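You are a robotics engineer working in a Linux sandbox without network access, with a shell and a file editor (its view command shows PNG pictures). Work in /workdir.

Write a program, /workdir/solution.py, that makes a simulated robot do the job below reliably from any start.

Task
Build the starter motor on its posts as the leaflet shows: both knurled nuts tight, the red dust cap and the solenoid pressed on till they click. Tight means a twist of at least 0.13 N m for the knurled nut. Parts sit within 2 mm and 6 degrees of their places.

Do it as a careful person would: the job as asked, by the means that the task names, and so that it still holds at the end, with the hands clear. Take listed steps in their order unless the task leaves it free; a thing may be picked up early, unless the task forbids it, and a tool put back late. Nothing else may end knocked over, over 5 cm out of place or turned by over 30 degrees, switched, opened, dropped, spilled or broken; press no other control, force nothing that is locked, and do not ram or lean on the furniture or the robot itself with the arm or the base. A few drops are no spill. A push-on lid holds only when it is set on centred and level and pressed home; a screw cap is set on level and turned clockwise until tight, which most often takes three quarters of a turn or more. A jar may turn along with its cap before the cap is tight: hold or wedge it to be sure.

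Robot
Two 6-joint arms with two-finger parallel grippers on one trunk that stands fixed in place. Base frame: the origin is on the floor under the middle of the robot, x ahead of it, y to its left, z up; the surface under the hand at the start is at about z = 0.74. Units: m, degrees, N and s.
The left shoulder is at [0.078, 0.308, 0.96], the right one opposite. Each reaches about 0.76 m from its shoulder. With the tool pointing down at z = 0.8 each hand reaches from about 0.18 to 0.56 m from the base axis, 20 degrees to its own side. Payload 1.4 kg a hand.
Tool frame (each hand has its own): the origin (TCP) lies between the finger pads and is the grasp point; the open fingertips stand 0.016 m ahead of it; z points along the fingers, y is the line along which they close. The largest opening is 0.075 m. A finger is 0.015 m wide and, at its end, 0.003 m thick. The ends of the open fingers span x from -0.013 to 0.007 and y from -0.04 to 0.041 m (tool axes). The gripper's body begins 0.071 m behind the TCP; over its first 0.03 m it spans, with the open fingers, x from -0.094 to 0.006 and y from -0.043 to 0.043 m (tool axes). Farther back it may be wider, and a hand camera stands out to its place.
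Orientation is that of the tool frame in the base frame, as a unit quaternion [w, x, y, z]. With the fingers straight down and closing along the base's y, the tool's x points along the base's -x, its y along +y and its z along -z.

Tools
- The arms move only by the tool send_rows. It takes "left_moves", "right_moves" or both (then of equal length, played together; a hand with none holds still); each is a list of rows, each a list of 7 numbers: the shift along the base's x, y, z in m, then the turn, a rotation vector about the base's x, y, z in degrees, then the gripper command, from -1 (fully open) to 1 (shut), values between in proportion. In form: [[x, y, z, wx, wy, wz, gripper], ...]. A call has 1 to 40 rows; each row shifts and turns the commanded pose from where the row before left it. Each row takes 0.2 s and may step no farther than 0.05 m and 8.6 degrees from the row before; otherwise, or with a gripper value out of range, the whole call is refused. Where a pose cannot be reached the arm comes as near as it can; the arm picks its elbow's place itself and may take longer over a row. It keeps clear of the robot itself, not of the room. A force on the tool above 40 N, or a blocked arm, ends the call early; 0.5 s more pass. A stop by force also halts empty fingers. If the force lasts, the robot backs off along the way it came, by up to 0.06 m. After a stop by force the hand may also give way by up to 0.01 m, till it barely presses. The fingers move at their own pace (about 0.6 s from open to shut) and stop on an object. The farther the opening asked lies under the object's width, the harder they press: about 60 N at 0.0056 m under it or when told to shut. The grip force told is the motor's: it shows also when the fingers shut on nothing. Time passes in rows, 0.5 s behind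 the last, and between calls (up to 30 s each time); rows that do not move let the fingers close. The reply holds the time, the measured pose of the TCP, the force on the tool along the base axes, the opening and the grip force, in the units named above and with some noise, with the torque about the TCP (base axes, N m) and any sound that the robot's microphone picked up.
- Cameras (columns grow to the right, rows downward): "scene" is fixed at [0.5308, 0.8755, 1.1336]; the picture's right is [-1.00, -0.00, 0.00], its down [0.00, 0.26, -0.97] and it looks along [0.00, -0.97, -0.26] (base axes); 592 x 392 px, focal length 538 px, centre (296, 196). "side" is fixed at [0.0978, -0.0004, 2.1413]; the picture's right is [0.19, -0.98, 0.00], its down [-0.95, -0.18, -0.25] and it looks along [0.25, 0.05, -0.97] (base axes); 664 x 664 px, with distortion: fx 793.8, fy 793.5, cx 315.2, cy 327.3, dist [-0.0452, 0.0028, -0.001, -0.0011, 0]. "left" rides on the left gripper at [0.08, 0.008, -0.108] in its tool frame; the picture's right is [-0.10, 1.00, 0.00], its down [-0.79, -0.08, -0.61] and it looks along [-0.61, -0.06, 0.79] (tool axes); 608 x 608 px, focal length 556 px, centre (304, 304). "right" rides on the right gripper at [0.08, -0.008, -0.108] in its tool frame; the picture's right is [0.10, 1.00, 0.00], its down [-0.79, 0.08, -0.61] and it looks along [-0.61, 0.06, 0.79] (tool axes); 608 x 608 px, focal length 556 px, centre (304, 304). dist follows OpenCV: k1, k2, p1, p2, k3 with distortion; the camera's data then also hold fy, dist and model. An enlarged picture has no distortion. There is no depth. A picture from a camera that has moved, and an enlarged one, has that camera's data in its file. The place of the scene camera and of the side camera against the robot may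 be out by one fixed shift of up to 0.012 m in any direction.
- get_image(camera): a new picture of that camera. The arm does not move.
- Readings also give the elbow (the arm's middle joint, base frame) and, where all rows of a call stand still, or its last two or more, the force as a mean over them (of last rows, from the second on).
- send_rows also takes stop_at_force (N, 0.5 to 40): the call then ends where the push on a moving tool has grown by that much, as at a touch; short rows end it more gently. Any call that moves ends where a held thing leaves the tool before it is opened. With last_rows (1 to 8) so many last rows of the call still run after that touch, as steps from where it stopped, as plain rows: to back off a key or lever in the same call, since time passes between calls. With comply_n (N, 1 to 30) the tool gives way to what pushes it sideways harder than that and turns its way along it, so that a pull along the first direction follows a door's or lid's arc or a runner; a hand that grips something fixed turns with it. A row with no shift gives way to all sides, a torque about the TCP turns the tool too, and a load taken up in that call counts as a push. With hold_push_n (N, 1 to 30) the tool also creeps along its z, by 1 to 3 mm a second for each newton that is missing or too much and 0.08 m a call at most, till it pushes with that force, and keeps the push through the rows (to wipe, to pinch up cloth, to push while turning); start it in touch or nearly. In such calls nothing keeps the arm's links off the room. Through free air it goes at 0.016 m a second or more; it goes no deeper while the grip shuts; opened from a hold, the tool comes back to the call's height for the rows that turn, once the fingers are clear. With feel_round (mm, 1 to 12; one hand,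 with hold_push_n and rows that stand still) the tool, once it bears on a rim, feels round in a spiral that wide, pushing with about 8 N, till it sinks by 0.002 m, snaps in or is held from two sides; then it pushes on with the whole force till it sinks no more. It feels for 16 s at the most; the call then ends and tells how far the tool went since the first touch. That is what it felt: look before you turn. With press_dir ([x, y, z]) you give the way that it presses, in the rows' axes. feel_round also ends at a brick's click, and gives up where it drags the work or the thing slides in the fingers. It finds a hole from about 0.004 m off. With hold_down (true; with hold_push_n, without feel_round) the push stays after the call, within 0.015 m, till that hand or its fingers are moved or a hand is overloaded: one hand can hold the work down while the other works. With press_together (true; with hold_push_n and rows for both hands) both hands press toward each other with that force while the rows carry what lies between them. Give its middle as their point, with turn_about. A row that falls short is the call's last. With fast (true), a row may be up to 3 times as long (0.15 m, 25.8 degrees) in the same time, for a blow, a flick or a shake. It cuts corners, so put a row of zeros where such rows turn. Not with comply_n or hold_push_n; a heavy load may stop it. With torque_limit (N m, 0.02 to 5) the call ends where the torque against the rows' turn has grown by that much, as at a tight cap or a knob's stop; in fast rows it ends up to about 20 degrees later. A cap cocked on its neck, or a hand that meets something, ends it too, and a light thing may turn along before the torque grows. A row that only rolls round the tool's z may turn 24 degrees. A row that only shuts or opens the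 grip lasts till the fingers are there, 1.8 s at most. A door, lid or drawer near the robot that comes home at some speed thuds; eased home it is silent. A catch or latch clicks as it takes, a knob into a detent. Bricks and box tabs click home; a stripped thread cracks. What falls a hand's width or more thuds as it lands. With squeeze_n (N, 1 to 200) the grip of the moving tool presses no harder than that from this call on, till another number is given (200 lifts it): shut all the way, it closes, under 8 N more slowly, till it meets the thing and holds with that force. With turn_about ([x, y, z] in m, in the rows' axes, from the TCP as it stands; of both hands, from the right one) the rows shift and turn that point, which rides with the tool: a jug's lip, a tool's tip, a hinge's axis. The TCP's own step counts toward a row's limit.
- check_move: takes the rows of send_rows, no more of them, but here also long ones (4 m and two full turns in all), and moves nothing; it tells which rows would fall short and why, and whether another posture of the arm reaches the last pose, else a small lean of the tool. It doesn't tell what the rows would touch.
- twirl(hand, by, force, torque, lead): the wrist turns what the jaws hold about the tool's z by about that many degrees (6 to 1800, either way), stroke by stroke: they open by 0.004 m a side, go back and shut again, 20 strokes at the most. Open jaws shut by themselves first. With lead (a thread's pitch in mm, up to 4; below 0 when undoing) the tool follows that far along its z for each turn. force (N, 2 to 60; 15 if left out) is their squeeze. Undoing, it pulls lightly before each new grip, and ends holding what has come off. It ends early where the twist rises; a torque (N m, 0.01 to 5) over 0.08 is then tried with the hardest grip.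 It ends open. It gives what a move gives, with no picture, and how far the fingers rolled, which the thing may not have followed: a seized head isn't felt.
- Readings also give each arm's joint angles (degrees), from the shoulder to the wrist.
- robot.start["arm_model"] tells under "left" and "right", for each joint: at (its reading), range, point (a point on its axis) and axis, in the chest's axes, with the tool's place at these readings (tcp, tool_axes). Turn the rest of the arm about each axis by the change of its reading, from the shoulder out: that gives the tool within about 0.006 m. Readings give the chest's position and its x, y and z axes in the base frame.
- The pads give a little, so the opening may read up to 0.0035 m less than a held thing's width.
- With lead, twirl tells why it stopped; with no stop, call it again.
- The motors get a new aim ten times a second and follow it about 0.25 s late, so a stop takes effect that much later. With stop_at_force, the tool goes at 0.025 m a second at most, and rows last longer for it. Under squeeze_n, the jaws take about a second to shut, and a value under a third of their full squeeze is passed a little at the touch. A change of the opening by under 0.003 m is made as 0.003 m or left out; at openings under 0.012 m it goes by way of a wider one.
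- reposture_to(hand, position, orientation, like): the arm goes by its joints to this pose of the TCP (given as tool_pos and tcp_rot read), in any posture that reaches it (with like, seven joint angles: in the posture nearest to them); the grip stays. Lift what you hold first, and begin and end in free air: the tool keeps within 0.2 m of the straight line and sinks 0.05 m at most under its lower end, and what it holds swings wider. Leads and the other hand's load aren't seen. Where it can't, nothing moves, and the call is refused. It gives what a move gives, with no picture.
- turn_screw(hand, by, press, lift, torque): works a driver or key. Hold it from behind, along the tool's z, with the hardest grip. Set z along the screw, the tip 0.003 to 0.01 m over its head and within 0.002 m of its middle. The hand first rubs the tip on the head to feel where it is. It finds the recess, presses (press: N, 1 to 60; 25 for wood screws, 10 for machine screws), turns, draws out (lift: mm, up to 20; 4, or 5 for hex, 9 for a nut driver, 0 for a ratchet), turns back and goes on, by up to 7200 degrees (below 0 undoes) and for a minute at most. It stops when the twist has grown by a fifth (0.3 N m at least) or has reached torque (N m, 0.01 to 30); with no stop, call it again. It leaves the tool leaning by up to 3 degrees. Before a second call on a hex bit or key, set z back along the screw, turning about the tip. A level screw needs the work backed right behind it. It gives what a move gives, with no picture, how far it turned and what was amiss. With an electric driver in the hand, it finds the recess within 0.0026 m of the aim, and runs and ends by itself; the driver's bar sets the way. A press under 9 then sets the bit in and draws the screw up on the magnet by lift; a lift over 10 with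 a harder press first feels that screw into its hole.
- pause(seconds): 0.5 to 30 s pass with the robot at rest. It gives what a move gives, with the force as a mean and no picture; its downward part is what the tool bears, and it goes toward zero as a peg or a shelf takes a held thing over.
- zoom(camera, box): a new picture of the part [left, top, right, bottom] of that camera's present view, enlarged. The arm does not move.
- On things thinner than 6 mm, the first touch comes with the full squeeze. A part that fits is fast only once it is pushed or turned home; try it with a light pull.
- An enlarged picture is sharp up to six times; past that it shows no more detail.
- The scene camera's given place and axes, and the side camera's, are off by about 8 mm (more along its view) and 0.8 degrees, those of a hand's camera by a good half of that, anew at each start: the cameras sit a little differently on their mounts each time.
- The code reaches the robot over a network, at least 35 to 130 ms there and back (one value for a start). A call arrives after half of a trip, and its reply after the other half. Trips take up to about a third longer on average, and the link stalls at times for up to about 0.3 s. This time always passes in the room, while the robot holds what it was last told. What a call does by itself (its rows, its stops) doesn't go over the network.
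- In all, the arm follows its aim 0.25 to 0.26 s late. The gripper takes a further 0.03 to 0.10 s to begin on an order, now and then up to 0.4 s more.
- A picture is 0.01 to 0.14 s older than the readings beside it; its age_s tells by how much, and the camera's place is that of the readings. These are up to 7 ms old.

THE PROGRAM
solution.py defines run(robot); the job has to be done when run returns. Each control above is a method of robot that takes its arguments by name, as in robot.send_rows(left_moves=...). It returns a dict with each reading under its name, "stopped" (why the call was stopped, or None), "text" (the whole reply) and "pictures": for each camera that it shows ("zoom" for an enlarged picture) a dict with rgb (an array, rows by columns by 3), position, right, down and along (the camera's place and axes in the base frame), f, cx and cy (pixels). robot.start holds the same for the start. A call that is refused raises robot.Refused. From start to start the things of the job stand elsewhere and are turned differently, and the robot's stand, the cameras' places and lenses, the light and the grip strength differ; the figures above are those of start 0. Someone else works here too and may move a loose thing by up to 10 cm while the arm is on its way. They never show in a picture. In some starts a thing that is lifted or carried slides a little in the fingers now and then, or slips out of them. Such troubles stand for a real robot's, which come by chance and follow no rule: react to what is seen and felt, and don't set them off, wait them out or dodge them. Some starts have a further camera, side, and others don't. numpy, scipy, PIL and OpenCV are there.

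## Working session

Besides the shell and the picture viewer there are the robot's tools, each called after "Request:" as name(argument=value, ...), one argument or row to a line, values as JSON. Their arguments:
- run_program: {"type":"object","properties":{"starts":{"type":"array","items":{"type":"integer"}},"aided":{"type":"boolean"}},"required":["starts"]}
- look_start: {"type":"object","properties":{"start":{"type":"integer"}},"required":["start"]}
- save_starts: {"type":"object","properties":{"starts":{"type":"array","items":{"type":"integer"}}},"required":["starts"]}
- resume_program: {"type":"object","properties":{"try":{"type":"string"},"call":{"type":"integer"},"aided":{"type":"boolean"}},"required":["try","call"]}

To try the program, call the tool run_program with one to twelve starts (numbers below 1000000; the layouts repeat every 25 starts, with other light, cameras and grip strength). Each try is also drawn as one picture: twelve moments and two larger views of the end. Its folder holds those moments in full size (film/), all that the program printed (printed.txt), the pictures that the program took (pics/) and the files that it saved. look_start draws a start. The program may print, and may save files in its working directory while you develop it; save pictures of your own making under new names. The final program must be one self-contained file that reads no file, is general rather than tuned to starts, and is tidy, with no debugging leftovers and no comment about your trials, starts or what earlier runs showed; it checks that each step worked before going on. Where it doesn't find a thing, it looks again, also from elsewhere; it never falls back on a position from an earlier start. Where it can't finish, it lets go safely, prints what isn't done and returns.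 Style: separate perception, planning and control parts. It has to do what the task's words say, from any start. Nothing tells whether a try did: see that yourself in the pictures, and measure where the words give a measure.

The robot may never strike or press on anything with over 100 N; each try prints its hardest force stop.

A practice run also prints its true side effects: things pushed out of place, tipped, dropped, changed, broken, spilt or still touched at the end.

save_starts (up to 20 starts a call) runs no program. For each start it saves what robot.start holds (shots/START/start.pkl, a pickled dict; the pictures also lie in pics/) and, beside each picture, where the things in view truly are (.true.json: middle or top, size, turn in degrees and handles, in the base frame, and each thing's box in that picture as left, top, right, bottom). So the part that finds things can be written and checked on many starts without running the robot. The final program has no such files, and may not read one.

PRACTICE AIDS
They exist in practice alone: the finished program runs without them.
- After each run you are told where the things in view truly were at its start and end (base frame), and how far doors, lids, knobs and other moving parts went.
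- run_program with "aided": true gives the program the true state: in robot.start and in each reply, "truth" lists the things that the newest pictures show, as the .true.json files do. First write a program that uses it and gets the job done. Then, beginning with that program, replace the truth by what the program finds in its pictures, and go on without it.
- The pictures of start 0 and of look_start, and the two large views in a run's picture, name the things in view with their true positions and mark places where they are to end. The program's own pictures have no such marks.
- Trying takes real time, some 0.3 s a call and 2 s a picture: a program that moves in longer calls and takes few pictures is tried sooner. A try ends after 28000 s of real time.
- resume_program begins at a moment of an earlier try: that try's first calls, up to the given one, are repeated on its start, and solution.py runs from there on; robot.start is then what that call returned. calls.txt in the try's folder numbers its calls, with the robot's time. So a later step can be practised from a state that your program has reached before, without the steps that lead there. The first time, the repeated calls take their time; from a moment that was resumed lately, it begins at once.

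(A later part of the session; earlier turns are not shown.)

```bash
cd /workdir; cat src/p_job.py
```

```text
from o_insertion import *

ATTEMPTS, SEARCHES = 20, 6
SEAT_SIGHTS = (0, 0.7), (50, 0.55), (-40, 0.85), (-50, 0.5), (30, 0.8)


class Job:
    """Builds the motor step by step, and tries again where something goes wrong."""

    def __init__(self, robot):
        self.robot = robot
        self.calibration = Calibration(robot.start)
        self.world = World(self.calibration.bench())
        self.rig = Rig(robot, self.calibration)
        self.sight = Sight(robot, self.rig, self.calibration, self.world)
        self.mover = Mover(self.rig, self.calibration, self.world)
        self.scout = Scout(self)
        self.last_seen, self.nuts_tight = {}, False
        self.seat_sights = itertools.cycle(SEAT_SIGHTS)

    def holder(self):
        return next((hand for hand in HANDS if self.rig.arms[hand].load), None)

    def way_to_fetch(self, step):
        """The first move for the handiest loose part of a step's kind, or else for another that is in its way."""
        world = self.world
        things = [thing for thing in world.loose if thing.kind is step.kind]
        things = [thing for thing in things if world.on_motor(thing.middle)] or things
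        plans = [next_transfer(Site(Setting(world, thing), thing.T), step) for thing in things]
        transfer = min(plans, key=lambda plan: plan[1])[0]
        for thing in things:
            if transfer is None and not world.on_motor(thing.middle) and thing.score > CLEAR_CREDIT:
                transfer = awkward_move(world, thing, step)
        if transfer is None:
            world.doubt(things[0])
            raise Lost(step.kind, things[0].middle, "can't be gripped where it seems to lie")
        return transfer

    def plan(self, step, direct):
        """The next move toward doing a step. Unless it may be direct, a held part is set down first."""
        if hand := self.holder():
            here = InHand(self.world, hand, self.rig.arms[hand].load)
            transfer = (here.setting.thing.kind is step.kind and next_transfer(here, step, direct)[0]) or way_down(here)
            if transfer is None:
                raise Stuck(f"there is no way to set the {here.setting.thing.kind.name} down")
        else:
            transfer = self.way_to_fetch(step)
        note("==", kind=transfer.target.thing.kind.name, hand=transfer.hand, cost=round(transfer.cost, 1), tilt=transfer.target.grips.tilt[transfer.give.index], lift=transfer.give.lift, direct=bool(transfer.target.step))
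        return transfer

    def perform(self, skill):
        """Runs a skill. The pose of the hand at which one has failed is shunned from then on."""
        try:
            return skill.run()
        except Stuck:
            self.world.failed_tools.append((skill.hand, skill.planned))
            raise

    def look_at_seat(self, step):
        """Views of a step's seat from both hands, each time from other places."""
        kind, views, (aside, steepness) = step.kind, [], next(self.seat_sights)
        points = apply(self.world.seat(step), np.array([heading(a) * kind.shape.girth * 0.8 + EZ * kind.height for a in range(0, 360, 45)]))
        for hand in HANDS:
            def preference(lines):
                length = np.linalg.norm(lines, axis=1)
                return 4 * length + np.abs(lines[:, 2] / length + steepness) + lines @ heading(SIDE[hand] * (90 + aside)) / length

            self.mover.park(other(hand))
            if self.mover.look_from(hand, points, (0.2, 0.25, 0.31), preference, self.world.motor()):
                views += self.sight.seat_views([hand], step)
        return views

    def check_seat(self, step, views):
        """Books a part as built if the views show it on its seat, and as loose if they show it near there."""
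        world, kind, seat = self.world, step.kind, self.world.seat(step)
        if kind is NUT:
            seat = shifted(seat, EZ * (NutInsertion.THREAD - step.seat[2]) * MM)
        self.last_seen[kind] = seat[:3, 3]
        for again in (False, True):
            views = self.look_at_seat(step) if again or not views else views
            fit = self.sight.measure_seated(kind, seat, views)
            seen = any(view.anchored for view in views) and fit.score > 0.45 + 0.1 * (kind is PLANET) and credit_for(kind, fit, views, world.motor()) > 0.25
            note("after", views, [(kind.shape, fit.seen_at), (world.motor_shape(), [world.bench] * 2)], fit=fit, moved=motion_between(seat, fit.T, seat[:3, 3]), anchors=np.array([v.anchor_score for v in views]), paint=round(painted(kind, fit, views, world.motor()), 2))
            if seen and is_seated(kind, fit.T, seat):
                world.built.append(Thing(kind, inv(world.bench) @ (fit.T if kind in LOOSELY_SEATED else seat)))
                if kind is PLANET:
                    world.turn_carrier(wrap(yaw_of(world.built[-1].middle), CARRIER.period))
                return True
        if seen:
            world.loose.append(Thing(kind, fit.T))
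        return False

    def recover(self, trouble):
        """Takes both hands back into free air after a trouble."""
        note("TROUBLE", trouble=trouble)
        print(f"Trying again, since {trouble}.")
        if isinstance(trouble, Lost):
            self.last_seen[trouble.kind] = trouble.where
        try:
            for hand, arm in self.rig.arms.items():
                if arm.grip > 0.99 and not arm.load:
                    self.rig.let_go(hand, arm.width + 10 * MM)
                self.mover.back_out(hand)
            if isinstance(trouble, NoWay):
                with contextlib.suppress(NoWay):
                    self.mover.park_both()
        except Stuck as further:
            self.recover(further)

    def is_missing(self, kind):
        known = self.world.built + self.world.loose + [arm.load for arm in self.rig.arms.values() if arm.load]
        return sum(thing.kind is kind for thing in known) < sum(step.kind is kind for step in STEPS)

    def find_again(self, step):
        """Looks for a lost part. Tells whether it has turned up on its seat."""
        where = self.last_seen.get(step.kind)
        if where is not None and np.linalg.norm((where - self.world.seat(step)[:3, 3])[:2]) < 0.03 and self.check_seat(step, []):
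            return True
        if self.is_missing(step.kind):
            self.scout.search(step.kind, where)
        return False

    def build(self, step):
        """Puts a part on its seat, by way of the board where it has to be gripped anew."""
        kind, world, failures, searches = step.kind, self.world, 0, 0
        world.failed_tools = []
        for _ in range(ATTEMPTS):
            searches += self.is_missing(kind)
            if searches > SEARCHES:
                break
            try:
                for lost in [lost for lost in self.last_seen if lost is not kind and self.is_missing(lost)]:
                    self.scout.search(lost, self.last_seen.pop(lost))
                if self.is_missing(kind) and self.find_again(step):
                    return
                transfer = self.plan(step, direct=failures < 2)
                if not self.holder():
                    failures = 0
                    self.perform(Picking(self, transfer))
                if transfer.target.step is None:
                    self.perform(SettingDown(self, transfer))
                elif self.check_seat(step, self.perform(INSERTIONS.get(kind, Insertion)(self, transfer))):
                    return
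            except Stuck as trouble:
                failures += 1 + isinstance(trouble, BadGrip)
                self.recover(trouble)
        raise Stuck(f"the {kind.name} could not be put in its place")

    def set_carrier(self):
        """Turns the carrier back to its place, where putting on the planets has moved it."""
        for attempt in range(7):
            try:
                self.sight.measure_planets(self.look_at_seat(*steps_of(CARRIER)))
                if abs(self.world.carrier_turn) < 3.5 + 0.3 * attempt:
                    return
                self.perform(Nudging(self))
            except Stuck as trouble:
                self.recover(trouble)
        if abs(self.world.carrier_turn) > 6:
            raise Stuck("the planet carrier could not be turned to its place")

    def tighten(self):
        """Runs both nuts down before either is pulled tight, so that the bracket stays level."""
        far, near = zip(steps_of(NUT), [thing for thing in self.world.built if thing.kind is NUT])
        for (step, nut), tight in ((far, False), (near, True), (far, True)):
            self.world.failed_tools = []
            for _ in range(8):
                try:
                    self.perform(Tightening(self, step, nut, tight))
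                    break
                except Stuck as trouble:
                    self.recover(trouble)
            else:
                raise Stuck("a nut could not be tightened")
        self.nuts_tight = True

    def prepare(self):
        self.scout.calibrate(view_of(self.robot.start["pictures"]["scene"]))
        self.scout.survey([step.kind for step in STEPS])

    def assemble(self):
        for step in STEPS[len(self.world.built):]:
            self.build(step)
            if step is steps_of(PLANET)[-1]:
                self.set_carrier()
            if step is steps_of(NUT)[-1]:
                self.tighten()

    def stand_clear(self):
        """Sets down whatever is still held, and parks both hands."""
        for _ in range(4):
            try:
                if hand := self.holder():
                    transfer = way_down(InHand(self.world, hand, self.rig.arms[hand].load))
                    if transfer:
                        self.perform(SettingDown(self, transfer))
                self.mover.park_both()
                return
            except Stuck as trouble:
                self.recover(trouble)

    def left_to_do(self):
        return [f"fit the {step.kind.name}" for step in STEPS[len(self.world.built):]] + ["tighten the nuts"] * (not self.nuts_tight)


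def run(robot):
    job = Job(robot)
    try:
        job.prepare()
        job.assemble()
    except Stuck as trouble:
        print(f"Stopped, since {trouble}. Not done: {', '.join(job.left_to_do())}.")
    else:
        print("The starter motor is built.")
    job.stand_clear()
```

```bash
cd /workdir; cat src/o_insertion.py
```

```text
from n_handling import *


class Insertion(Placing):
    """Takes a held part down onto its seat, watched by both hands' cameras.

    Heights are those of the part's foot, in mm above the board. It is let go at last, which may be raised up to highest."""

    def __init__(self, job, transfer):
        super().__init__(job, transfer)
        self.step = self.site.step
        self.gate = self.step.gates[0]
        self.last, self.highest = self.step.seat[2] + self.give.lift / MM, self.step.seat[2] + self.step.slide
        self.watchers, self.steady, self.base_turns = [self.hand], False, [0]
        self.least_opening = self.give.opening

    @property
    def seat(self):
        """The seat, right under the middle of the tight spot that is next."""
        drift = self.world.drift(self.step, self.gate.height + self.gate.lead)
        return shifted(self.world.bench @ seat_pose(self.step), drift * self.gate.on_base)

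    def tool_at(self, height):
        return raised(self.tool_for(self.world.leaning(self.step, self.seat)), EZ * (height - self.step.seat[2]) * MM)

    def offset(self, lead=0):
        """Where a point on the part's axis is: its miss across, and the height of the foot."""
        point = apply(inv(self.seat) @ self.tool @ self.load.T, EZ * lead * MM) / MM
        return point + EZ * (self.step.seat[2] - lead)

    @property
    def height(self):
        return self.offset()[2]

    def point(self, height):
        return self.seat[:3, 3] + EZ * (height - self.step.seat[2]) * MM

    def look(self, height):
        """Measures the part against the motor."""
        views, load = self.sight.motor_views(self.watchers, self.point(height)), self.load
        fit = self.sight.measure_load(self.hand, views, self.steady)
        if self.step.base:
            self.sight.measure_built(self.world.built_part(self.step.base), views, self.base_turns)
        note("load", views, [(load.kind.shape, fit.seen_at), (self.world.motor_shape(), [self.world.bench] * 2)], fit=fit,
             anchors=np.array([v.anchor_score for v in views]), moved=motion_between(self.tool @ load.T, fit.T, fit.T[:3, 3]))
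        if not any(view.anchored for view in views):
            raise Stuck("the motor can't be made out")
        if fit.score > 0.4:
            load.T, load.score, self.steady = inv(self.tool) @ fit.T, fit.score, True
        elif fit.count > 20:
            raise Stuck(f"the {load.kind.name} can't be made out in the hand")

    def has_room(self):
        """Whether the hand has room on the way down, with the part lying in it as it does."""
        tools = np.array([self.tool_at(height) for height in np.linspace(self.gate.height + 3, self.last, 5)])
        width = self.load.width
        room = self.site.others.clearance(tools, width, np.r_[[width] * 4, self.least_opening], enough=MM)
        return room.min() > -1.2 * MM and solve_joints(self.hand, tools)[1].min() > 1.5

    def check_way(self):
        """Makes sure that the hand has room, by letting the part go sooner if need be."""
        while not self.has_room():
            if self.last >= self.highest:
                raise BadGrip(f"the {self.load.kind.name} has shifted in the hand")
            self.last = min(self.last + 3, self.highest)

    def align(self, above, aside):
        """Brings the part to a height over the next tight spot, so placed that the shoulder alone will swing it in."""
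        height, lead, play, _ = self.gate
        rig, hand, dropped = self.rig, self.hand, self.last > height + 1
        if self.height > above + 10:
            rig.go_straight(hand, self.tool_at(above + 5), 0.008, rest=2, free=True)
        across = max((0.45 if dropped else 0.55) * play, 0.35)
        tolerances = across, across, min(above - height - 1, 1.6), 2.0, 2.0, 1.5 if self.step.kind.period else 10
        for attempt in range(4 if dropped else 3):
            self.look(height + lead)
            self.check_way()
            sink = jacobian(hand, rig.joints(hand), self.point(height + lead))[:3, 1]
            goal = raised(self.tool_at(above), (sink / sink[2] * [1, 1, 0] * (above - height) * (not dropped) + aside) * MM)
            point = apply(self.load.T, EZ * lead * MM)
            note("miss", miss=rig.miss(hand, goal, point, tolerances) * in_metres(tolerances), foot=self.offset(lead))
            if rig.is_within(hand, goal, point, np.multiply(tolerances, 1.25 + 0.15 * attempt)):
                break
            rig.settle(hand, goal, point, tolerances, 7 if dropped else 5)

    def swing_down(self, depth, strain=0.7):
        """Lowers the part with the shoulder alone, until it is at a depth or bears on something."""
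        rig, arm = self.rig, self.arm
        for _ in range(5):
            sink = jacobian(self.hand, rig.joints(self.hand), self.point(self.height))[2, 1]
            if self.height < depth + 1 or (arm.way[1] > 0 and arm.strain[1] > strain):
                break
            rig.step_joints(self.hand, SHOULDER_JOINT * min(self.height - depth, 6) * MM / -sink, rest=1)
            note("swing", foot=self.offset(), strain=arm.strain)
        return self.height < depth + 1.4

    def wiggle(self, push, radius):
        """Bears down lightly and circles about the seat's axis."""
        self.arm.push, centre = push, self.tool_at(self.height)
        circle = [raised(centre, heading(a) * radius * MM * min(a / 270, 1, (900 - a) / 180)) for a in range(45, 901, 45)]
        self.rig.follow(self.hand, circle, rest=1)
        self.arm.push = 0.0
        note("wiggle", foot=self.offset(), strain=self.arm.strain)

    def enter(self, gate, depth):
        """Takes the part through a tight spot, feeling round for it where it does not go in at once."""
        self.gate = gate
        above = max(np.clip(self.height, gate.height + 2, gate.height + 3), self.last)
        for attempt, aside in enumerate((0 * EX, 0 * EX, EY, -EY, -EX, EX)):
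            self.align(above, aside * gate.play)
            if self.last > gate.height + 1 or self.goes_in(depth, attempt):
                return
            self.rig.go_straight(self.hand, self.tool_at(above + 1), 0.004, rest=1)
            self.steady = False
        raise Stuck(f"the {self.load.kind.name} does not go in")

    def goes_in(self, depth, attempt):
        if not self.swing_down(depth):
            self.wiggle(min(1.5 + attempt, 4), min(2 + 0.7 * attempt, 4))
        return self.height < depth + 1.4

    def lower(self):
        """Lets the part down where it is guided."""
        if self.last >= self.step.gates[-1].height - 2.5:
            return
        enough = self.last + (2.5 if self.last > self.step.seat[2] else 1.0)
        if self.height > enough + 3:
            self.rig.go_straight(self.hand, self.tool_at(self.last), 0.005, rest=1)
            note("down", foot=self.offset(), strain=self.arm.strain)
        for push in (1.5, 3):
            if self.height > enough and not self.swing_down(enough - 1.5):
                self.wiggle(push, 1.5)
        if self.height > self.highest + 3.5:
            raise Stuck(f"the {self.load.kind.name} does not go down")

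    def approach(self):
        hand, kind, first = self.hand, self.step.kind, self.gate.height
        hover, lowest = self.tool_at(first + 12), self.tool_at(self.last)
        sweep = np.array([raised(hover, self.give.carry), hover, lowest, raised(lowest, self.give.way)])
        self.mover.go_to(hand, sweep[0])
        self.mover.make_room(hand, sweep[:2])
        if np.linalg.norm(self.give.carry) > 0.03:
            self.sight.anchor(self.sight.picture(hand, self.point(first + 30), 0.12))
            self.rig.settle(hand, sweep[0], EZ * 12 * MM, (1.5, 1.5, 4, 1.2, 1.2, 2.5), 3)
        self.arm.exit = [tool[:3, 3] for tool in sweep[1::-1]]
        self.rig.go_straight(hand, hover, 0.012, rest=2, free=True)
        points = [heading(a) * kind.shape.girth + EZ * z for a in range(0, 360, 45) for z in (0.003, kind.height / 2)]
        self.watchers = self.mover.watch(hand, self.point(first + 3) + np.array(points), self.tool_at(first + 3), sweep)

    def descend(self):
        gates = self.step.gates
        for gate, floor in zip(gates, [gate.height + 2 for gate in gates[1:]] + [self.last]):
            if self.height > gate.height - 1 and self.last < gate.height + 4:
                self.enter(gate, max(gate.height - 3.5, floor, self.last))
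        self.lower()

    def run(self):
        """Returns views of the seat after the hand has left it."""
        self.approach()
        self.descend()
        self.let_go(self.give.opening)
        self.withdraw(self.give.way)
        return self.sight.seat_views(self.watchers, self.step)


class PlanetInsertion(Insertion):
    """A planet is let go once it is seen to have caught its pin, since the ring's rim stops the fingers there."""

    def __init__(self, job, transfer):
        super().__init__(job, transfer)
        self.rim, self.pin = self.step.gates
        self.last, self.highest = self.pin.height - 2, 0
        self.least_opening, self.stalls = self.load.width, 0

    def look(self, height):
        super().look(height)
        fingertips = apply(inv(self.load.T), gripper_points(np.array([self.arm.width]))[0])[:, 2].min() / MM
        self.last = max(self.rim.height - fingertips, self.pin.height - 2.5)

    def check_way(self):
        if self.last > self.pin.height - 0.7 or self.stalls > 3:
            raise BadGrip("the planet gear lies too deep in the hand")
        super().check_way()

    def has_caught(self):
        self.steady = False
        self.look(self.pin.height)
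        x, y, height = self.offset()
        tilt = angle_between((self.tool @ self.load.T)[:3, 2], self.world.leaning(self.step, self.seat)[:3, 2])
        note("caught?", foot=self.offset(), tilt=tilt, last=self.last)
        centred = self.steady and self.load.score > 0.5 and math.hypot(x, y) < 1.0
        caught = centred and height < self.pin.height - 0.7 and tilt < 7
        self.stalls += centred and not caught
        return caught

    def turn_carrier(self):
        """Cranks the carrier round to its place by the pin that the planet has caught. Tells whether it still has it."""
        for _ in range(5 * (self.world.count_built(PLANET) < 2)):
            error = self.world.carrier_turn
            if abs(error) < 3:
                break
            by = np.clip(-error, -15, 15)
            arm = self.seat[:3, 3] - self.world.bench[:3, 3]
            goal = raised(self.tool_at(self.last + 0.3), turn(EZ, by + 1.5 * np.sign(by)) @ arm - arm)
            self.rig.settle(self.hand, goal, self.load.T[:3, 3], (0.5, 0.5, 0.7, 3, 3, 10))
            self.base_turns = np.linspace(0, 1.2 * by, 5)
            caught, self.base_turns = self.has_caught(), [0]
            note("crank", before=error, after=self.world.carrier_turn)
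            if not caught:
                return False
        return True

    def descend(self):
        for attempt in range(16):
            self.gate = self.rim if self.height > self.rim.height - 0.5 else self.pin
            above = self.gate.height + 2.5
            if self.height < above - 1.3:
                self.rig.go_straight(self.hand, raised(self.tool, EZ * (above - self.height) * MM), 0.004, rest=1)
            self.align(above, heading(137 * attempt) * 0.35 * (attempt > 3))
            self.swing_down(self.pin.height + 2 if self.gate is self.rim else self.last - 1, strain=0.45)
            if self.height < self.pin.height + 0.2 and self.has_caught() and self.turn_carrier():
                return
        raise Stuck("the planet gear does not catch its pin")


class PressFit(Insertion):
    """A part that is pressed on till it clicks."""

    def goes_in(self, depth, attempt):
        if not self.swing_down(depth - 2.5):
            self.wiggle(2 + attempt / 2, 2)
        return self.height < depth - 1

    def slide_down(self):
        """Lets the part down until only its catch holds it up."""
        seat = self.step.seat[2]
        for _ in range(4):
            if self.height > seat + 4:
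                self.rig.go_straight(self.hand, self.tool_at(max(min(self.height, seat + 6), self.height - 12)), 0.005, rest=1)
                note("down", foot=self.offset(), strain=self.arm.strain)
            self.swing_down(seat)
            if self.height < seat + 4:
                return
            self.wiggle(3, 1.5)

    def lower(self):
        rig, hand, arm, seat = self.rig, self.hand, self.arm, self.step.seat[2]
        rig.heard = ""
        self.slide_down()
        for push in range(3, 37, 3):
            before = self.offset()
            if "snap" in rig.heard:
                break
            if push == 9:
                rig.play({hand: [arm.aim]}, squeeze_n=max(self.load.kind.squeeze, 40))
            arm.push = push
            rig.play({hand: [arm.aim]}, pace=0.2, rest=1)
            note("press", push=push, foot=self.offset(), strain=arm.strain, F=rig.reply[hand + "_wrist_force"], heard=rig.heard)
            if np.linalg.norm(self.offset() - before) > 9 or math.hypot(*self.offset()[:2]) > 4 + 0.2 * push:
                break
        arm.push = 0.0
        rig.play({hand: [arm.aim]}, pace=0.3, rest=1)
        if "snap" not in rig.heard:
            self.look(seat + 5)
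            if self.height > seat + 0.7:
                raise Stuck(f"the {self.load.kind.name} has not clicked")


class NutInsertion(Insertion):
    """A nut is set on the end of its stud, where the thread begins."""

    THREAD = 164.5

    def goes_in(self, depth, attempt):
        if not self.swing_down(self.THREAD):
            self.wiggle(min(1.5 + attempt, 4), min(1.5 + 0.7 * attempt, 4))
        return self.height < self.THREAD + 2

    def lower(self):
        pass


INSERTIONS = {PLANET: PlanetInsertion, CAP: PressFit, SOLENOID: PressFit, NUT: NutInsertion}


class Nudging(Skill):
    """Turns the carrier toward its place, by pushing a planet round with one fingertip."""

    def __init__(self, job):
        self.sense = -np.sign(job.world.carrier_turn)
        self.nudge = best_nudge(job.world, self.sense)
        if self.nudge is None:
            raise Stuck("there is no way to turn the planet carrier")
        super().__init__(job, self.nudge.hand)
        self.planned, self.watchers = self.nudge.tool, [self.hand]
        self.centre = apply(self.world.bench, PLANET_SET.middle * EZ)
        self.point = apply(inv(self.planned), self.centre)

    def left_to_turn(self):
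        self.sight.measure_planets(self.sight.motor_views(self.watchers, self.centre))
        return -self.sense * self.world.carrier_turn

    def approach(self):
        rig, hand, way = self.rig, self.hand, self.nudge.way
        sweep = np.array([raised(self.planned, way), self.planned])
        self.mover.make_room(hand, sweep)
        self.mover.go_to(hand, sweep[0], self.nudge.opening)
        points = self.centre + np.array([heading(a) * 17 + EZ * 5 for a in range(0, 360, 45)]) * MM
        self.watchers = self.mover.watch(hand, points, self.planned, sweep)
        self.arm.exit = [sweep[0, :3, 3]]
        for goal in (raised(self.planned, unit(way) * 12 * MM), raised(self.planned, unit(way) * 6 * MM), self.planned):
            self.left_to_turn()
            rig.go_straight(hand, goal, 0.006, rest=2, free=True)
            rig.settle(hand, goal, self.point, (0.8, 0.8, 0.9, 2, 2, 1.5), 5)

    def run(self):
        rig, hand, ahead, way = self.rig, self.hand, self.nudge.ahead, self.nudge.way
        self.approach()
        for _ in range(10):
            left = self.left_to_turn()
            pushed = motion_between(self.planned, self.tool, self.centre)[:3] @ ahead
            note("nudge", left=left, pushed=pushed / MM)
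            if left < 2 or pushed > NUDGE_SLACK + 5 * MM:
                break
            pushed += np.clip(0.6 * math.radians(left) * PIN_CIRCLE, 0.6, 1.2) * MM
            rig.settle(hand, raised(self.planned, ahead * pushed), self.point, (0.45, 0.45, 0.9, 2, 2, 1.5), 3)
        rig.go_straight(hand, raised(self.tool, unit(way) * 3 * MM - ahead * 2 * MM), 0.004, rest=1)
        self.withdraw(way)


class Tightening(Skill):
    """Turns a nut down its stud, in strokes about the stud's axis. Heights are in mm above the nut's seat."""

    PITCH, CLEAR, TIGHT = 1.0, 0.15, 0.18

    def __init__(self, job, step, nut, tight):
        self.seat, self.nut, self.tight = job.world.seat(step), nut, tight
        self.axis = np.r_[self.seat[:2, 3], job.world.board_top]
        plan = best_stroke(job.world, self.axis, nut)
        if plan is None:
            raise Stuck("there is no way to turn the nut")
        hand, self.stroke, self.entry = plan
        super().__init__(job, hand)
        self.watchers, self.height, self.at, self.planned = [hand], 0.0, self.entry, self.stroke[len(self.stroke) // 2]

    def tools(self, rows, lift=0.0):
        return raised(self.stroke[rows], np.multiply.outer(self.height + lift, EZ * MM))

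    def look(self):
        views = self.sight.motor_views(self.watchers, apply(self.world.bench, self.nut.middle), without=self.nut)
        fit = self.sight.measure_nut(self.nut, views)
        note("nut", views, [(NUT.shape, fit.seen_at)], fit=fit, moved=motion_between(self.seat, fit.T, self.seat[:3, 3]), anchors=np.array([v.anchor_score for v in views]))
        if fit.score > 0.5 and any(view.anchored for view in views):
            self.height = (fit.T[2, 3] - self.seat[2, 3]) / MM
            self.nut.T = inv(self.world.bench) @ shifted(self.seat, EZ * self.height * MM)

    def swing(self, to, lift=0.0, **options):
        """Turns the hand to a pose of the stroke, rising on the way by lift."""
        if to != self.at:
            rows = [*range(self.at, to, 4 if to > self.at else -4)[1:], to]
            self.rig.follow(self.hand, self.tools(rows, lift * (np.array(rows) != to)), pace=3.0, fast=True, rest=1, **options)
            self.at = to

    def take_hold(self, squeeze):
        self.swing(0, lift=3, free=True)
        self.rig.settle(self.hand, self.tools(0), EZ * 12 * MM, (2.2, 2.2, 1.3, 3, 3, 5), 4)
        self.rig.shut(self.hand, squeeze)
        if abs(self.arm.width - 16.6 * MM) > 2 * MM:
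            raise Stuck("the grip has missed the nut")

    def turn(self, rows):
        """Turns the nut on by some poses of the stroke. Tells the twist there, beyond that of a nut that runs free."""
        to = min(self.at + rows, len(self.stroke) - 1)
        self.height -= (to - self.at) * STROKE_STEP / 360 * self.PITCH
        self.swing(to)
        twist = self.rig.reply[self.hand + "_torque"][2]
        note("turn", at=to, h=round(self.height, 2), w=self.arm.width, T=twist, s6=round(self.arm.strain[5], 2), heard=self.rig.heard)
        return twist - np.median(self.arm.free_twists or [0.04])

    def end_stroke(self, look):
        self.let_go(NUT_OPENING)
        if look:
            self.swing(0, lift=3, free=True)
            self.look()

    def approach(self):
        above = raised(self.stroke[self.entry], EZ * NUT_HEADROOM)
        sweep = np.r_[self.stroke[::6], self.stroke[-1:], above[None]]
        self.mover.make_room(self.hand, sweep)
        self.mover.go_to(self.hand, above, NUT_OPENING)
        points = self.seat[:3, 3] + np.array([heading(a) * 10 + EZ * z for a in range(0, 360, 45) for z in (2, 11)]) * MM
        self.watchers = self.mover.watch(self.hand, points, self.stroke[0], sweep)
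        self.look()
        self.rig.settle(self.hand, above, EZ * 12 * MM, (2.5, 2.5, 5, 3, 3, 5), 3)
        self.arm.exit = [above[:3, 3]]
        self.rig.go_straight(self.hand, self.tools(self.entry), 0.012, rest=2, free=True)

    def run_down(self):
        """Spins the nut in whole strokes with a light grip, until it is just clear of its seat."""
        seen = self.height
        for stroke in range(48):
            rows = int((self.height - self.CLEAR) / self.PITCH * 360 / STROKE_STEP)
            if rows < 12:
                return
            self.take_hold(10 + 5 * (stroke // 16))
            self.turn(rows)
            self.arm.free_twists.append(self.rig.reply[self.hand + "_torque"][2])
            look = stroke % 4 == 3 or rows <= self.at
            self.end_stroke(look)
            if stroke % 12 == 11:
                if self.height > seen - 0.5:
                    break
                seen = self.height
        raise Stuck("the nut does not run down its stud")

    def pull_tight(self):
        """Turns the nut in short steps until the twist has risen, and then on until the jaws have slipped round it."""
        for stroke in range(8):
            self.take_hold(32 + 7 * (stroke // 3))
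            twists = []
            while self.at < len(self.stroke) - 1 and max(twists[:-3], default=0) < self.TIGHT:
                twists.append(self.turn(3))
            self.end_stroke(look=True)
            if max(twists[:-2], default=0) >= self.TIGHT and self.height < 0.8:
                return
        raise Stuck("the nut does not get tight")

    def run(self):
        self.approach()
        self.run_down()
        if self.tight:
            self.pull_tight()
        self.swing(self.entry, lift=3, free=True)
        self.rig.go_straight(self.hand, raised(self.stroke[self.entry], EZ * NUT_HEADROOM), 0.012)
        self.arm.exit = []
```

```bash
cd /workdir; cat src/n_handling.py; cat scratch/t_ph.py scratch/t_f50.py scratch/t_reg.py scratch/t_sp.py
```

```text
from mm_scout import *


class Skill:
    """Something that one hand does in the course of a transfer."""

    def __init__(self, job, hand):
        self.rig, self.sight, self.mover, self.world = job.rig, job.sight, job.mover, job.world
        self.hand, self.arm = hand, job.rig.arms[hand]

    @property
    def tool(self):
        return self.rig.tool(self.hand)

    def let_go(self, opening):
        """Opens the fingers. Where something keeps them from it, they hold on to what they have."""
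        load = self.arm.load
        self.rig.let_go(self.hand, opening)
        if load and self.arm.width < load.width + MM:
            self.rig.shut(self.hand, load.kind.squeeze)
            self.arm.hold(load)
            raise BadGrip(f"the fingers have no room to open from the {load.kind.name}")

    def withdraw(self, way):
        self.arm.exit = [self.tool[:3, 3] + way]
        self.rig.go_straight(self.hand, raised(self.tool, way), 0.012)
        self.arm.exit = []


class Picking(Skill):
    """Takes up a loose part."""

    def __init__(self, job, transfer):
        super().__init__(job, transfer.hand)
        self.site, self.take, self.thing = transfer.source, transfer.take, transfer.source.thing
        self.grip, self.planned = self.site.grips.tools[self.take.index], self.site.tools(self.take.index)

    @property
    def goal(self):
        return self.thing.T @ self.grip

    def locate(self):
        """Measures the part from where the hand's camera is. Tells whether it was seen."""
        thing, kind = self.thing, self.thing.kind
        view = self.sight.picture(self.hand, thing.middle, kind.shape.radius + 15 * MM)
        occluders = self.world.bodies(without=thing)
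        fit = self.sight.measure_thing(thing, view, 10)
        turned = refined(kind, fit.T, [view], occluders, stiffness((2, 2, 0.7), (2, 2, 10)))
        if gap(turned.T, fit.T)[1] > 10 and support(kind, turned, [view], occluders) > 1.08 * support(kind, fit, [view], occluders):
            fit = turned
        note("locate", [view], [(kind.shape, fit.seen_at)], fit=fit, moved=motion_between(thing.T, fit.T, thing.middle), paint=round(painted(kind, fit, [view], occluders), 2))
        seen = fit.score > 0.62 or (fit.score > 0.35 and credit_for(kind, fit, [view], occluders) > 0.27)
        if seen:
            thing.T, self.arm.fix = spun_toward(kind, fit.T, thing.T), fit.T @ inv(fit.seen_at[0])
            if kind.stands and angle_between(thing.T[:3, 2], EZ) < 3 and not self.world.on_motor(thing.middle):
                thing.T = upright(thing.T, EZ * self.site.grips.contact[self.take.index])
        return seen

    def gone(self):
        self.world.doubt(self.thing)
        return Lost(self.thing.kind, self.thing.middle, "is not where it was")

    def inspect(self):
        thing, skin = self.thing, self.thing.kind.shape.skin

        def preference(lines):
            length = np.linalg.norm(lines, axis=1)
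            return 4 * length + np.abs(lines[:, 2] / length + 0.75)

        if not self.mover.look_from(self.hand, apply(thing.T, skin[::len(skin) // 20 + 1]), (0.18, 0.23, 0.3), preference,
                                    self.world.bodies(without=thing)):
            raise Stuck(f"the {thing.kind.name} can't be seen")
        if not self.locate():
            raise self.gone()

    def approach(self):
        """Brings the open hand to the start of its way in, measuring the part from as near as it can."""
        hand, take = self.hand, self.take
        nearer = [raised(self.goal, unit(take.way) * d) for d in np.arange(min(np.linalg.norm(take.way), 0.05), 0.012, -0.005)]
        shares = [self.sight.would_show(hand, tool, take.opening, self.thing) for tool in nearer]
        self.mover.make_room(hand, [self.goal, raised(self.goal, take.way)])
        doubted = self.world.is_doubted(self.thing)
        if max(shares) < 0.5 or doubted:
            self.inspect()
        self.mover.go_to(hand, raised(self.goal, take.way), take.opening)
        self.arm.exit = [self.tool[:3, 3]]
        if max(shares) >= 0.5:
            lookout = next(tool for tool, share in zip(nearer, shares) if share > max(shares) - 0.1)
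            if gap(lookout, self.tool)[0] > 8 * MM:
                self.rig.go_straight(hand, lookout, 0.02, rest=1, free=True)
            if not self.locate() and not doubted:
                raise self.gone()
        distance, angle = gap(self.goal, self.planned)
        if distance > 9 * MM or angle > 12:
            raise Stuck(f"the {self.thing.kind.name} lies otherwise than was planned for")

    def feel_ground(self):
        """Sets the open fingertips lightly on the ground round the part, to learn how high the hand truly is."""
        rig, hand, arm = self.rig, self.hand, self.arm
        spot = self.thing.middle - EZ * self.thing.kind.height / 2

        def over_ground(tool):
            return apply(tool, gripper_points(np.array([arm.width]))[0])[:, 2].min() - spot[2]

        sink = jacobian(hand, rig.joints(hand), spot)[2, 1]
        rig.go_straight(hand, raised(self.goal, -EZ * (over_ground(self.goal) + 3 * MM)), 0.006, rest=1)
        for _ in range(4):
            before = over_ground(self.tool)
            rig.step_joints(hand, SHOULDER_JOINT * 3 * MM / -sink, rest=1)
            error = over_ground(self.tool)
            note("touch", before=before / MM, error=error / MM, strain=arm.strain)
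            if before - error < 0.7 * MM and arm.strain[1] > 0.25:
                break
        line = spot - apply(self.tool, self.rig.calibration.mount(hand)[:3, 3])
        arm.fix = shifted(arm.fix, line / -line[2] * np.clip(error + 0.2 * MM, -3.5 * MM, 3.5 * MM))
        rig.go_straight(hand, self.goal, 0.006, rest=2, free=True)

    def lift(self):
        """Takes the gripped part into free air. If that takes more force than its weight, the hand leaves it."""
        rig, hand, arm, take, gripped = self.rig, self.hand, self.arm, self.take, self.tool
        lifted = raised(gripped, EZ * self.site.headroom)
        arm.exit = [lifted[:3, 3], lifted[:3, 3] + take.carry]
        for goal, stride in ((lifted, 0.008), (raised(lifted, take.carry), 0.015)):
            rig.go_straight(hand, goal, stride)
            note("lifted", lag=np.linalg.norm(jacobian(hand, arm.q, arm_chain(hand, arm.q)[0][:3, 3])[:3] @ arm.strain) / MM, strain=arm.strain)
            if arm.is_held_back(25 * MM):
                rig.go_straight(hand, gripped, 0.008, rest=1)
                self.let_go(take.opening)
                self.withdraw(take.way)
                raise Lost(self.thing.kind, self.thing.middle, "does not come free")
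        arm.exit = []

    def run(self):
        rig, hand, arm, thing, take = self.rig, self.hand, self.arm, self.thing, self.take
        grip = self.site.grips.listed[self.site.grips.group[take.index]]
        self.approach()
        rig.go_straight(hand, raised(self.goal, unit(take.way) * 4 * MM), 0.015, rest=2, free=True)
        if grip.shallow:
            self.feel_ground()
        tolerances = (1.0, 1.0, 0.4, 3, 3, 4) if grip.shallow else (1.3, 1.3, 1.0, 2, 2, 3)
        rig.settle(hand, self.goal, EZ * 13 * MM, tolerances, 7)
        note("at grip", miss=motion_between(self.tool, self.goal, self.goal[:3, 3]))
        rig.shut(hand, thing.kind.squeeze)
        note("shut", width=arm.width, miss=motion_between(self.tool, self.goal, self.goal[:3, 3]))
        may_turn = grip.slack > 0 and thing.kind.grams < LIGHT_GRAMS
        width = np.clip(arm.width + 1.2 * MM, min(grip.width - grip.slack, 6 * MM if may_turn else np.inf), grip.width)
        if abs(arm.width - width + 1.2 * MM) > 3.5 * MM or arm.width < 0.4 * width:
            self.let_go(take.opening)
            self.withdraw(take.way)
            raise Stuck(f"the grip has missed the {thing.kind.name}")
        held = inv(self.tool) @ thing.T
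        arm.hold(Load(thing.kind, shifted(held, EY * (inv(self.grip) - held)[1, 3]), grip._replace(width=width, slack=0.0)))
        self.world.loose.remove(thing)
        self.lift()


class Placing(Skill):
    """Puts down what a hand holds."""

    def __init__(self, job, transfer):
        super().__init__(job, transfer.hand)
        self.site, self.give, self.load = transfer.target, transfer.give, self.arm.load
        self.planned = self.site.tools(self.give.index)
        if self.load.kind.flips and (self.planned @ self.load.T)[:3, 2] @ self.site.T[:3, 2] < 0:
            self.load.T = self.load.T @ end_for_end(self.load.kind)

    def tool_for(self, T):
        """The tool pose that has the part at a pose, turned about its axis as near as it can be to the plan."""
        return spun_toward(self.load.kind, T, self.planned @ self.load.T) @ inv(self.load.T)


class SettingDown(Placing):
    """Sets a part down on the board, to be gripped anew."""

    def touch_down(self, goal):
        rig, hand = self.rig, self.hand
        rig.go_straight(hand, raised(goal, -EZ * 2 * MM), 0.004, rest=1)
        sink = jacobian(hand, rig.joints(hand), apply(goal, self.load.middle))[2, 1]
        for _ in range(5):
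            before = self.tool[2, 3]
            rig.step_joints(hand, SHOULDER_JOINT * 3 * MM / -sink, rest=1)
            note("set", over=(self.tool[2, 3] - goal[2, 3]) / MM, strain=self.arm.strain)
            if before - self.tool[2, 3] < MM and self.arm.strain[1] > 0.25:
                break

    def run(self):
        rig, hand, give, kind = self.rig, self.hand, self.give, self.load.kind
        goal = self.tool_for(self.site.T)
        above = raised(goal, EZ * self.site.headroom)
        self.mover.make_room(hand, [goal, raised(above, give.carry)])
        self.mover.go_to(hand, raised(above, give.carry))
        self.arm.exit = [above[:3, 3], self.tool[:3, 3]]
        rig.go_straight(hand, above, 0.012, rest=2, free=True)
        rig.settle(hand, above, self.load.middle, (4, 4, 3, 1.5, 1.5, 5), 2)
        if apply(self.site.T, kind.shape.skin)[:, 2].min() < self.world.board_top + 10 * MM:
            self.touch_down(goal)
        else:
            rig.go_straight(hand, goal, 0.004, rest=1)
        rest = come_to_rest(self.world, kind, self.tool @ self.load.T)
        self.let_go(give.opening)
        self.world.loose.append(Thing(kind, rest))
        self.withdraw(give.way)
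from t_f50 import *
def probe(f,kind,views=None):
    job,w,V=prep(f); V=V[:views]; area=job.saved['area']; ref=restore('/workdir/runs/'+f.split('/')[0]+'/s0.pkl').world.loose
    devnote.HOOK[0]=lambda tag,**k: tag=='candidate' and print('  cand',k['credit'],k['at'].round(),k['fit'].scores,k['fit'].T[:3,2])
    w.loose=[t for t in ref if t.kind not in TIERS[-1]]; print(f,len(V),area.ravel()/MM,(w.board[0]-BOARD_HALF[0])/MM)
    masks=[open_map(v,[b for b in w.bodies() if b[0] is not LEAFLET]) for v in V]
    ev=Evidence(kind,V,masks,area,w.board_top-BOARD_THICKNESS); out=[]
    for ways in likely_places(w,kind,ev,16,1):
        R,m,me=ways[0]; out.append('%s t%.0f %.2f'%((m[me.argmax()][:2]/MM).round(),angle_between(R[:,2],EZ),me.max()))
    print(' | '.join(out)); t0=time.time()
    print([((t.middle/MM).round(),round(float(t.score),2)) for t in candidates(w,kind,1 if kind is SPRING else 3,V,masks,area,1)],time.time()-t0)
if __name__=='__main__':
    import glob
    for r,k in (('058_start123',SPRING),('058_start115',PLANET),('058_start123',PLANET),('058_start115',SPRING)):
        probe(glob.glob('/workdir/runs/%s/find*.pkl'%r)[0].split('runs/')[1],k)
from t_route import *
def prep(f):
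    job=restore('/workdir/runs/'+f); V=job.saved['views']
    for v in V: v.hands=gripper_bodies(job.calibration.tool(v.posture),FULL_OPENING)
    devnote.HOOK[0]=lambda tag,**k: tag=='candidate' and print('  ',k['kind'],k['credit'],k['at'].round(),k['fit'].scores,k['fit'].T[:3,2])
    return job,job.world,V
if __name__=='__main__':
    job,w,V=prep('049_start71/find082.pkl')
    d=displaced_things(w,V); w.loose=[t for t in w.loose if t not in d]
    print(find_things(w,[PINION]+[t.kind for t in d],V,job.saved['area']),[(t.kind.name,t.middle/MM,t.score) for t in w.loose[-2:]])
    job,w,V=prep('049_start50/find075.pkl'); area=job.saved['area']
    masks=[open_map(v,[b for b in w.bodies() if b[0] is not LEAFLET]) for v in V]
    ev=Evidence(PINION,V,masks,area,w.board_top-BOARD_THICKNESS)
    ways=next(likely_places(w,PINION,ev,3))
    for R,m,me in ways[:30:2]: print(R[:,2],(m[me.argmax()]/MM).round(),me.max().round(2),len(m))
    near=best_views(PINION.shape,way_poses(PINION.shape,*ways[0][:2])[0],V,masks)
    for T in likeliest_ways(PINION.shape,ways,near,w.bodies())[1]:
        f=fit_pose(PINION.shape,T,near,stiffness((4,4,1),(6,6,15)),w.bodies(),2.5,most=200); print(T[:3,2],f.T[:3,2],apply(f.T,PINION.shape.middle)/MM,f.scores,support(PINION,f,near,w.bodies()))
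        for pivot in (20.95,24.25):
            f2=fit_pose(PINION.shape,f.T@pose(turn(EX,180),EZ*2*pivot*MM),near,stiffness((4,4,1),(6,6,15)),w.bodies(),1.5); print('     flipped',pivot,f2.scores,support(PINION,f2,near,w.bodies()),apply(f2.T,PINION.shape.middle)/MM)
from t_bal import *
import os
gain=float(os.environ.get('GAIN',0))
for f in sys.argv[1:]:
    job,w,V=prep(f); devnote.HOOK[0]=lambda *a,**k:None; t0=time.time()
    if gain:
        k=math.exp(gain-job.sight.balances['right'][2])
        for v in V:
            if v.posture.hand=='right' or os.environ.get('BOTH'): v.rgb=np.clip((v.rgb+12.)*k-12,0,255).astype(np.uint8); v.__dict__.pop('store',None); v.__init__(v.rgb,v.f,v.centre,v.camera) if 0 else None
    list(rebalance(job,V)); old=w.leaflet; w.leaflet=find_leaflet(V,w); area=find_table(V,w); kinds=list(job.saved.get('kinds',[s.kind for s in STEPS])); w.loose=[]
    out='%s leaflet %s table %s'%(f[:12],((w.leaflet[:2,3]-old[:2,3])/MM).round(),((area[0,0]-job.saved['area'][0,0])/MM).round())
    kinds,h=find_things(w,kinds,V,area,1); d=[t for t in w.loose if not is_certain(t,0.62,V,w)]
    out+=' | missing %s doubt %s'%([k.name for k in kinds],[(t.kind.name,round(float(t.score),2)) for t in d])
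    if kinds: kinds,h=find_things(w,kinds,V,area,2); out+=' then %s'%[k.name for k in kinds]
    s0='/workdir/runs/'+f.split('/')[0]+'/s0.pkl'
    if os.path.exists(s0):
        ref=restore(s0).world.loose; devnote.HOOK[0]=lambda *a,**k:None
        out+=' | differ %s'%[(t.kind.name,(t.middle/MM).round(),round(float(t.score),2)) for t in w.loose if not any(r.kind is t.kind and np.linalg.norm(r.middle-t.middle)<5*MM and abs(abs(r.T[2,2])-abs(t.T[2,2]))<0.2 for r in ref)]
    else: out+='\n'+listing(w)
    print(out,'%.0fs'%(time.time()-t0),flush=True)
from t_route import *
import glob
for f in sorted(glob.glob('/workdir/runs/*start[2479][38]/s16.pkl')):
    if int(f.split('start')[1].split('/')[0])%25!=23: continue
    job=restore(f); devnote.HOOK[0]=lambda *a,**k:None; w=job.world; st=STEPS[16]
    th=next(t for t in w.loose if t.kind is SPRING); print(f,th.middle/MM,th.T[:3,2],th.score,w.bench[:3,3]/MM,(w.board[0]-BOARD_HALF[0])/MM,[(t.kind.name,(t.middle/MM).round()) for t in w.loose])
    t0=time.time(); tr,c=next_transfer(Site(Setting(w,th),th.T),st); print(tr and (tr.hand,tr.cost,tr.take.cost,tr.source.grips is grips_of(SPRING),tr.source.tools(tr.take.index)[:3,2]),time.time()-t0)
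```

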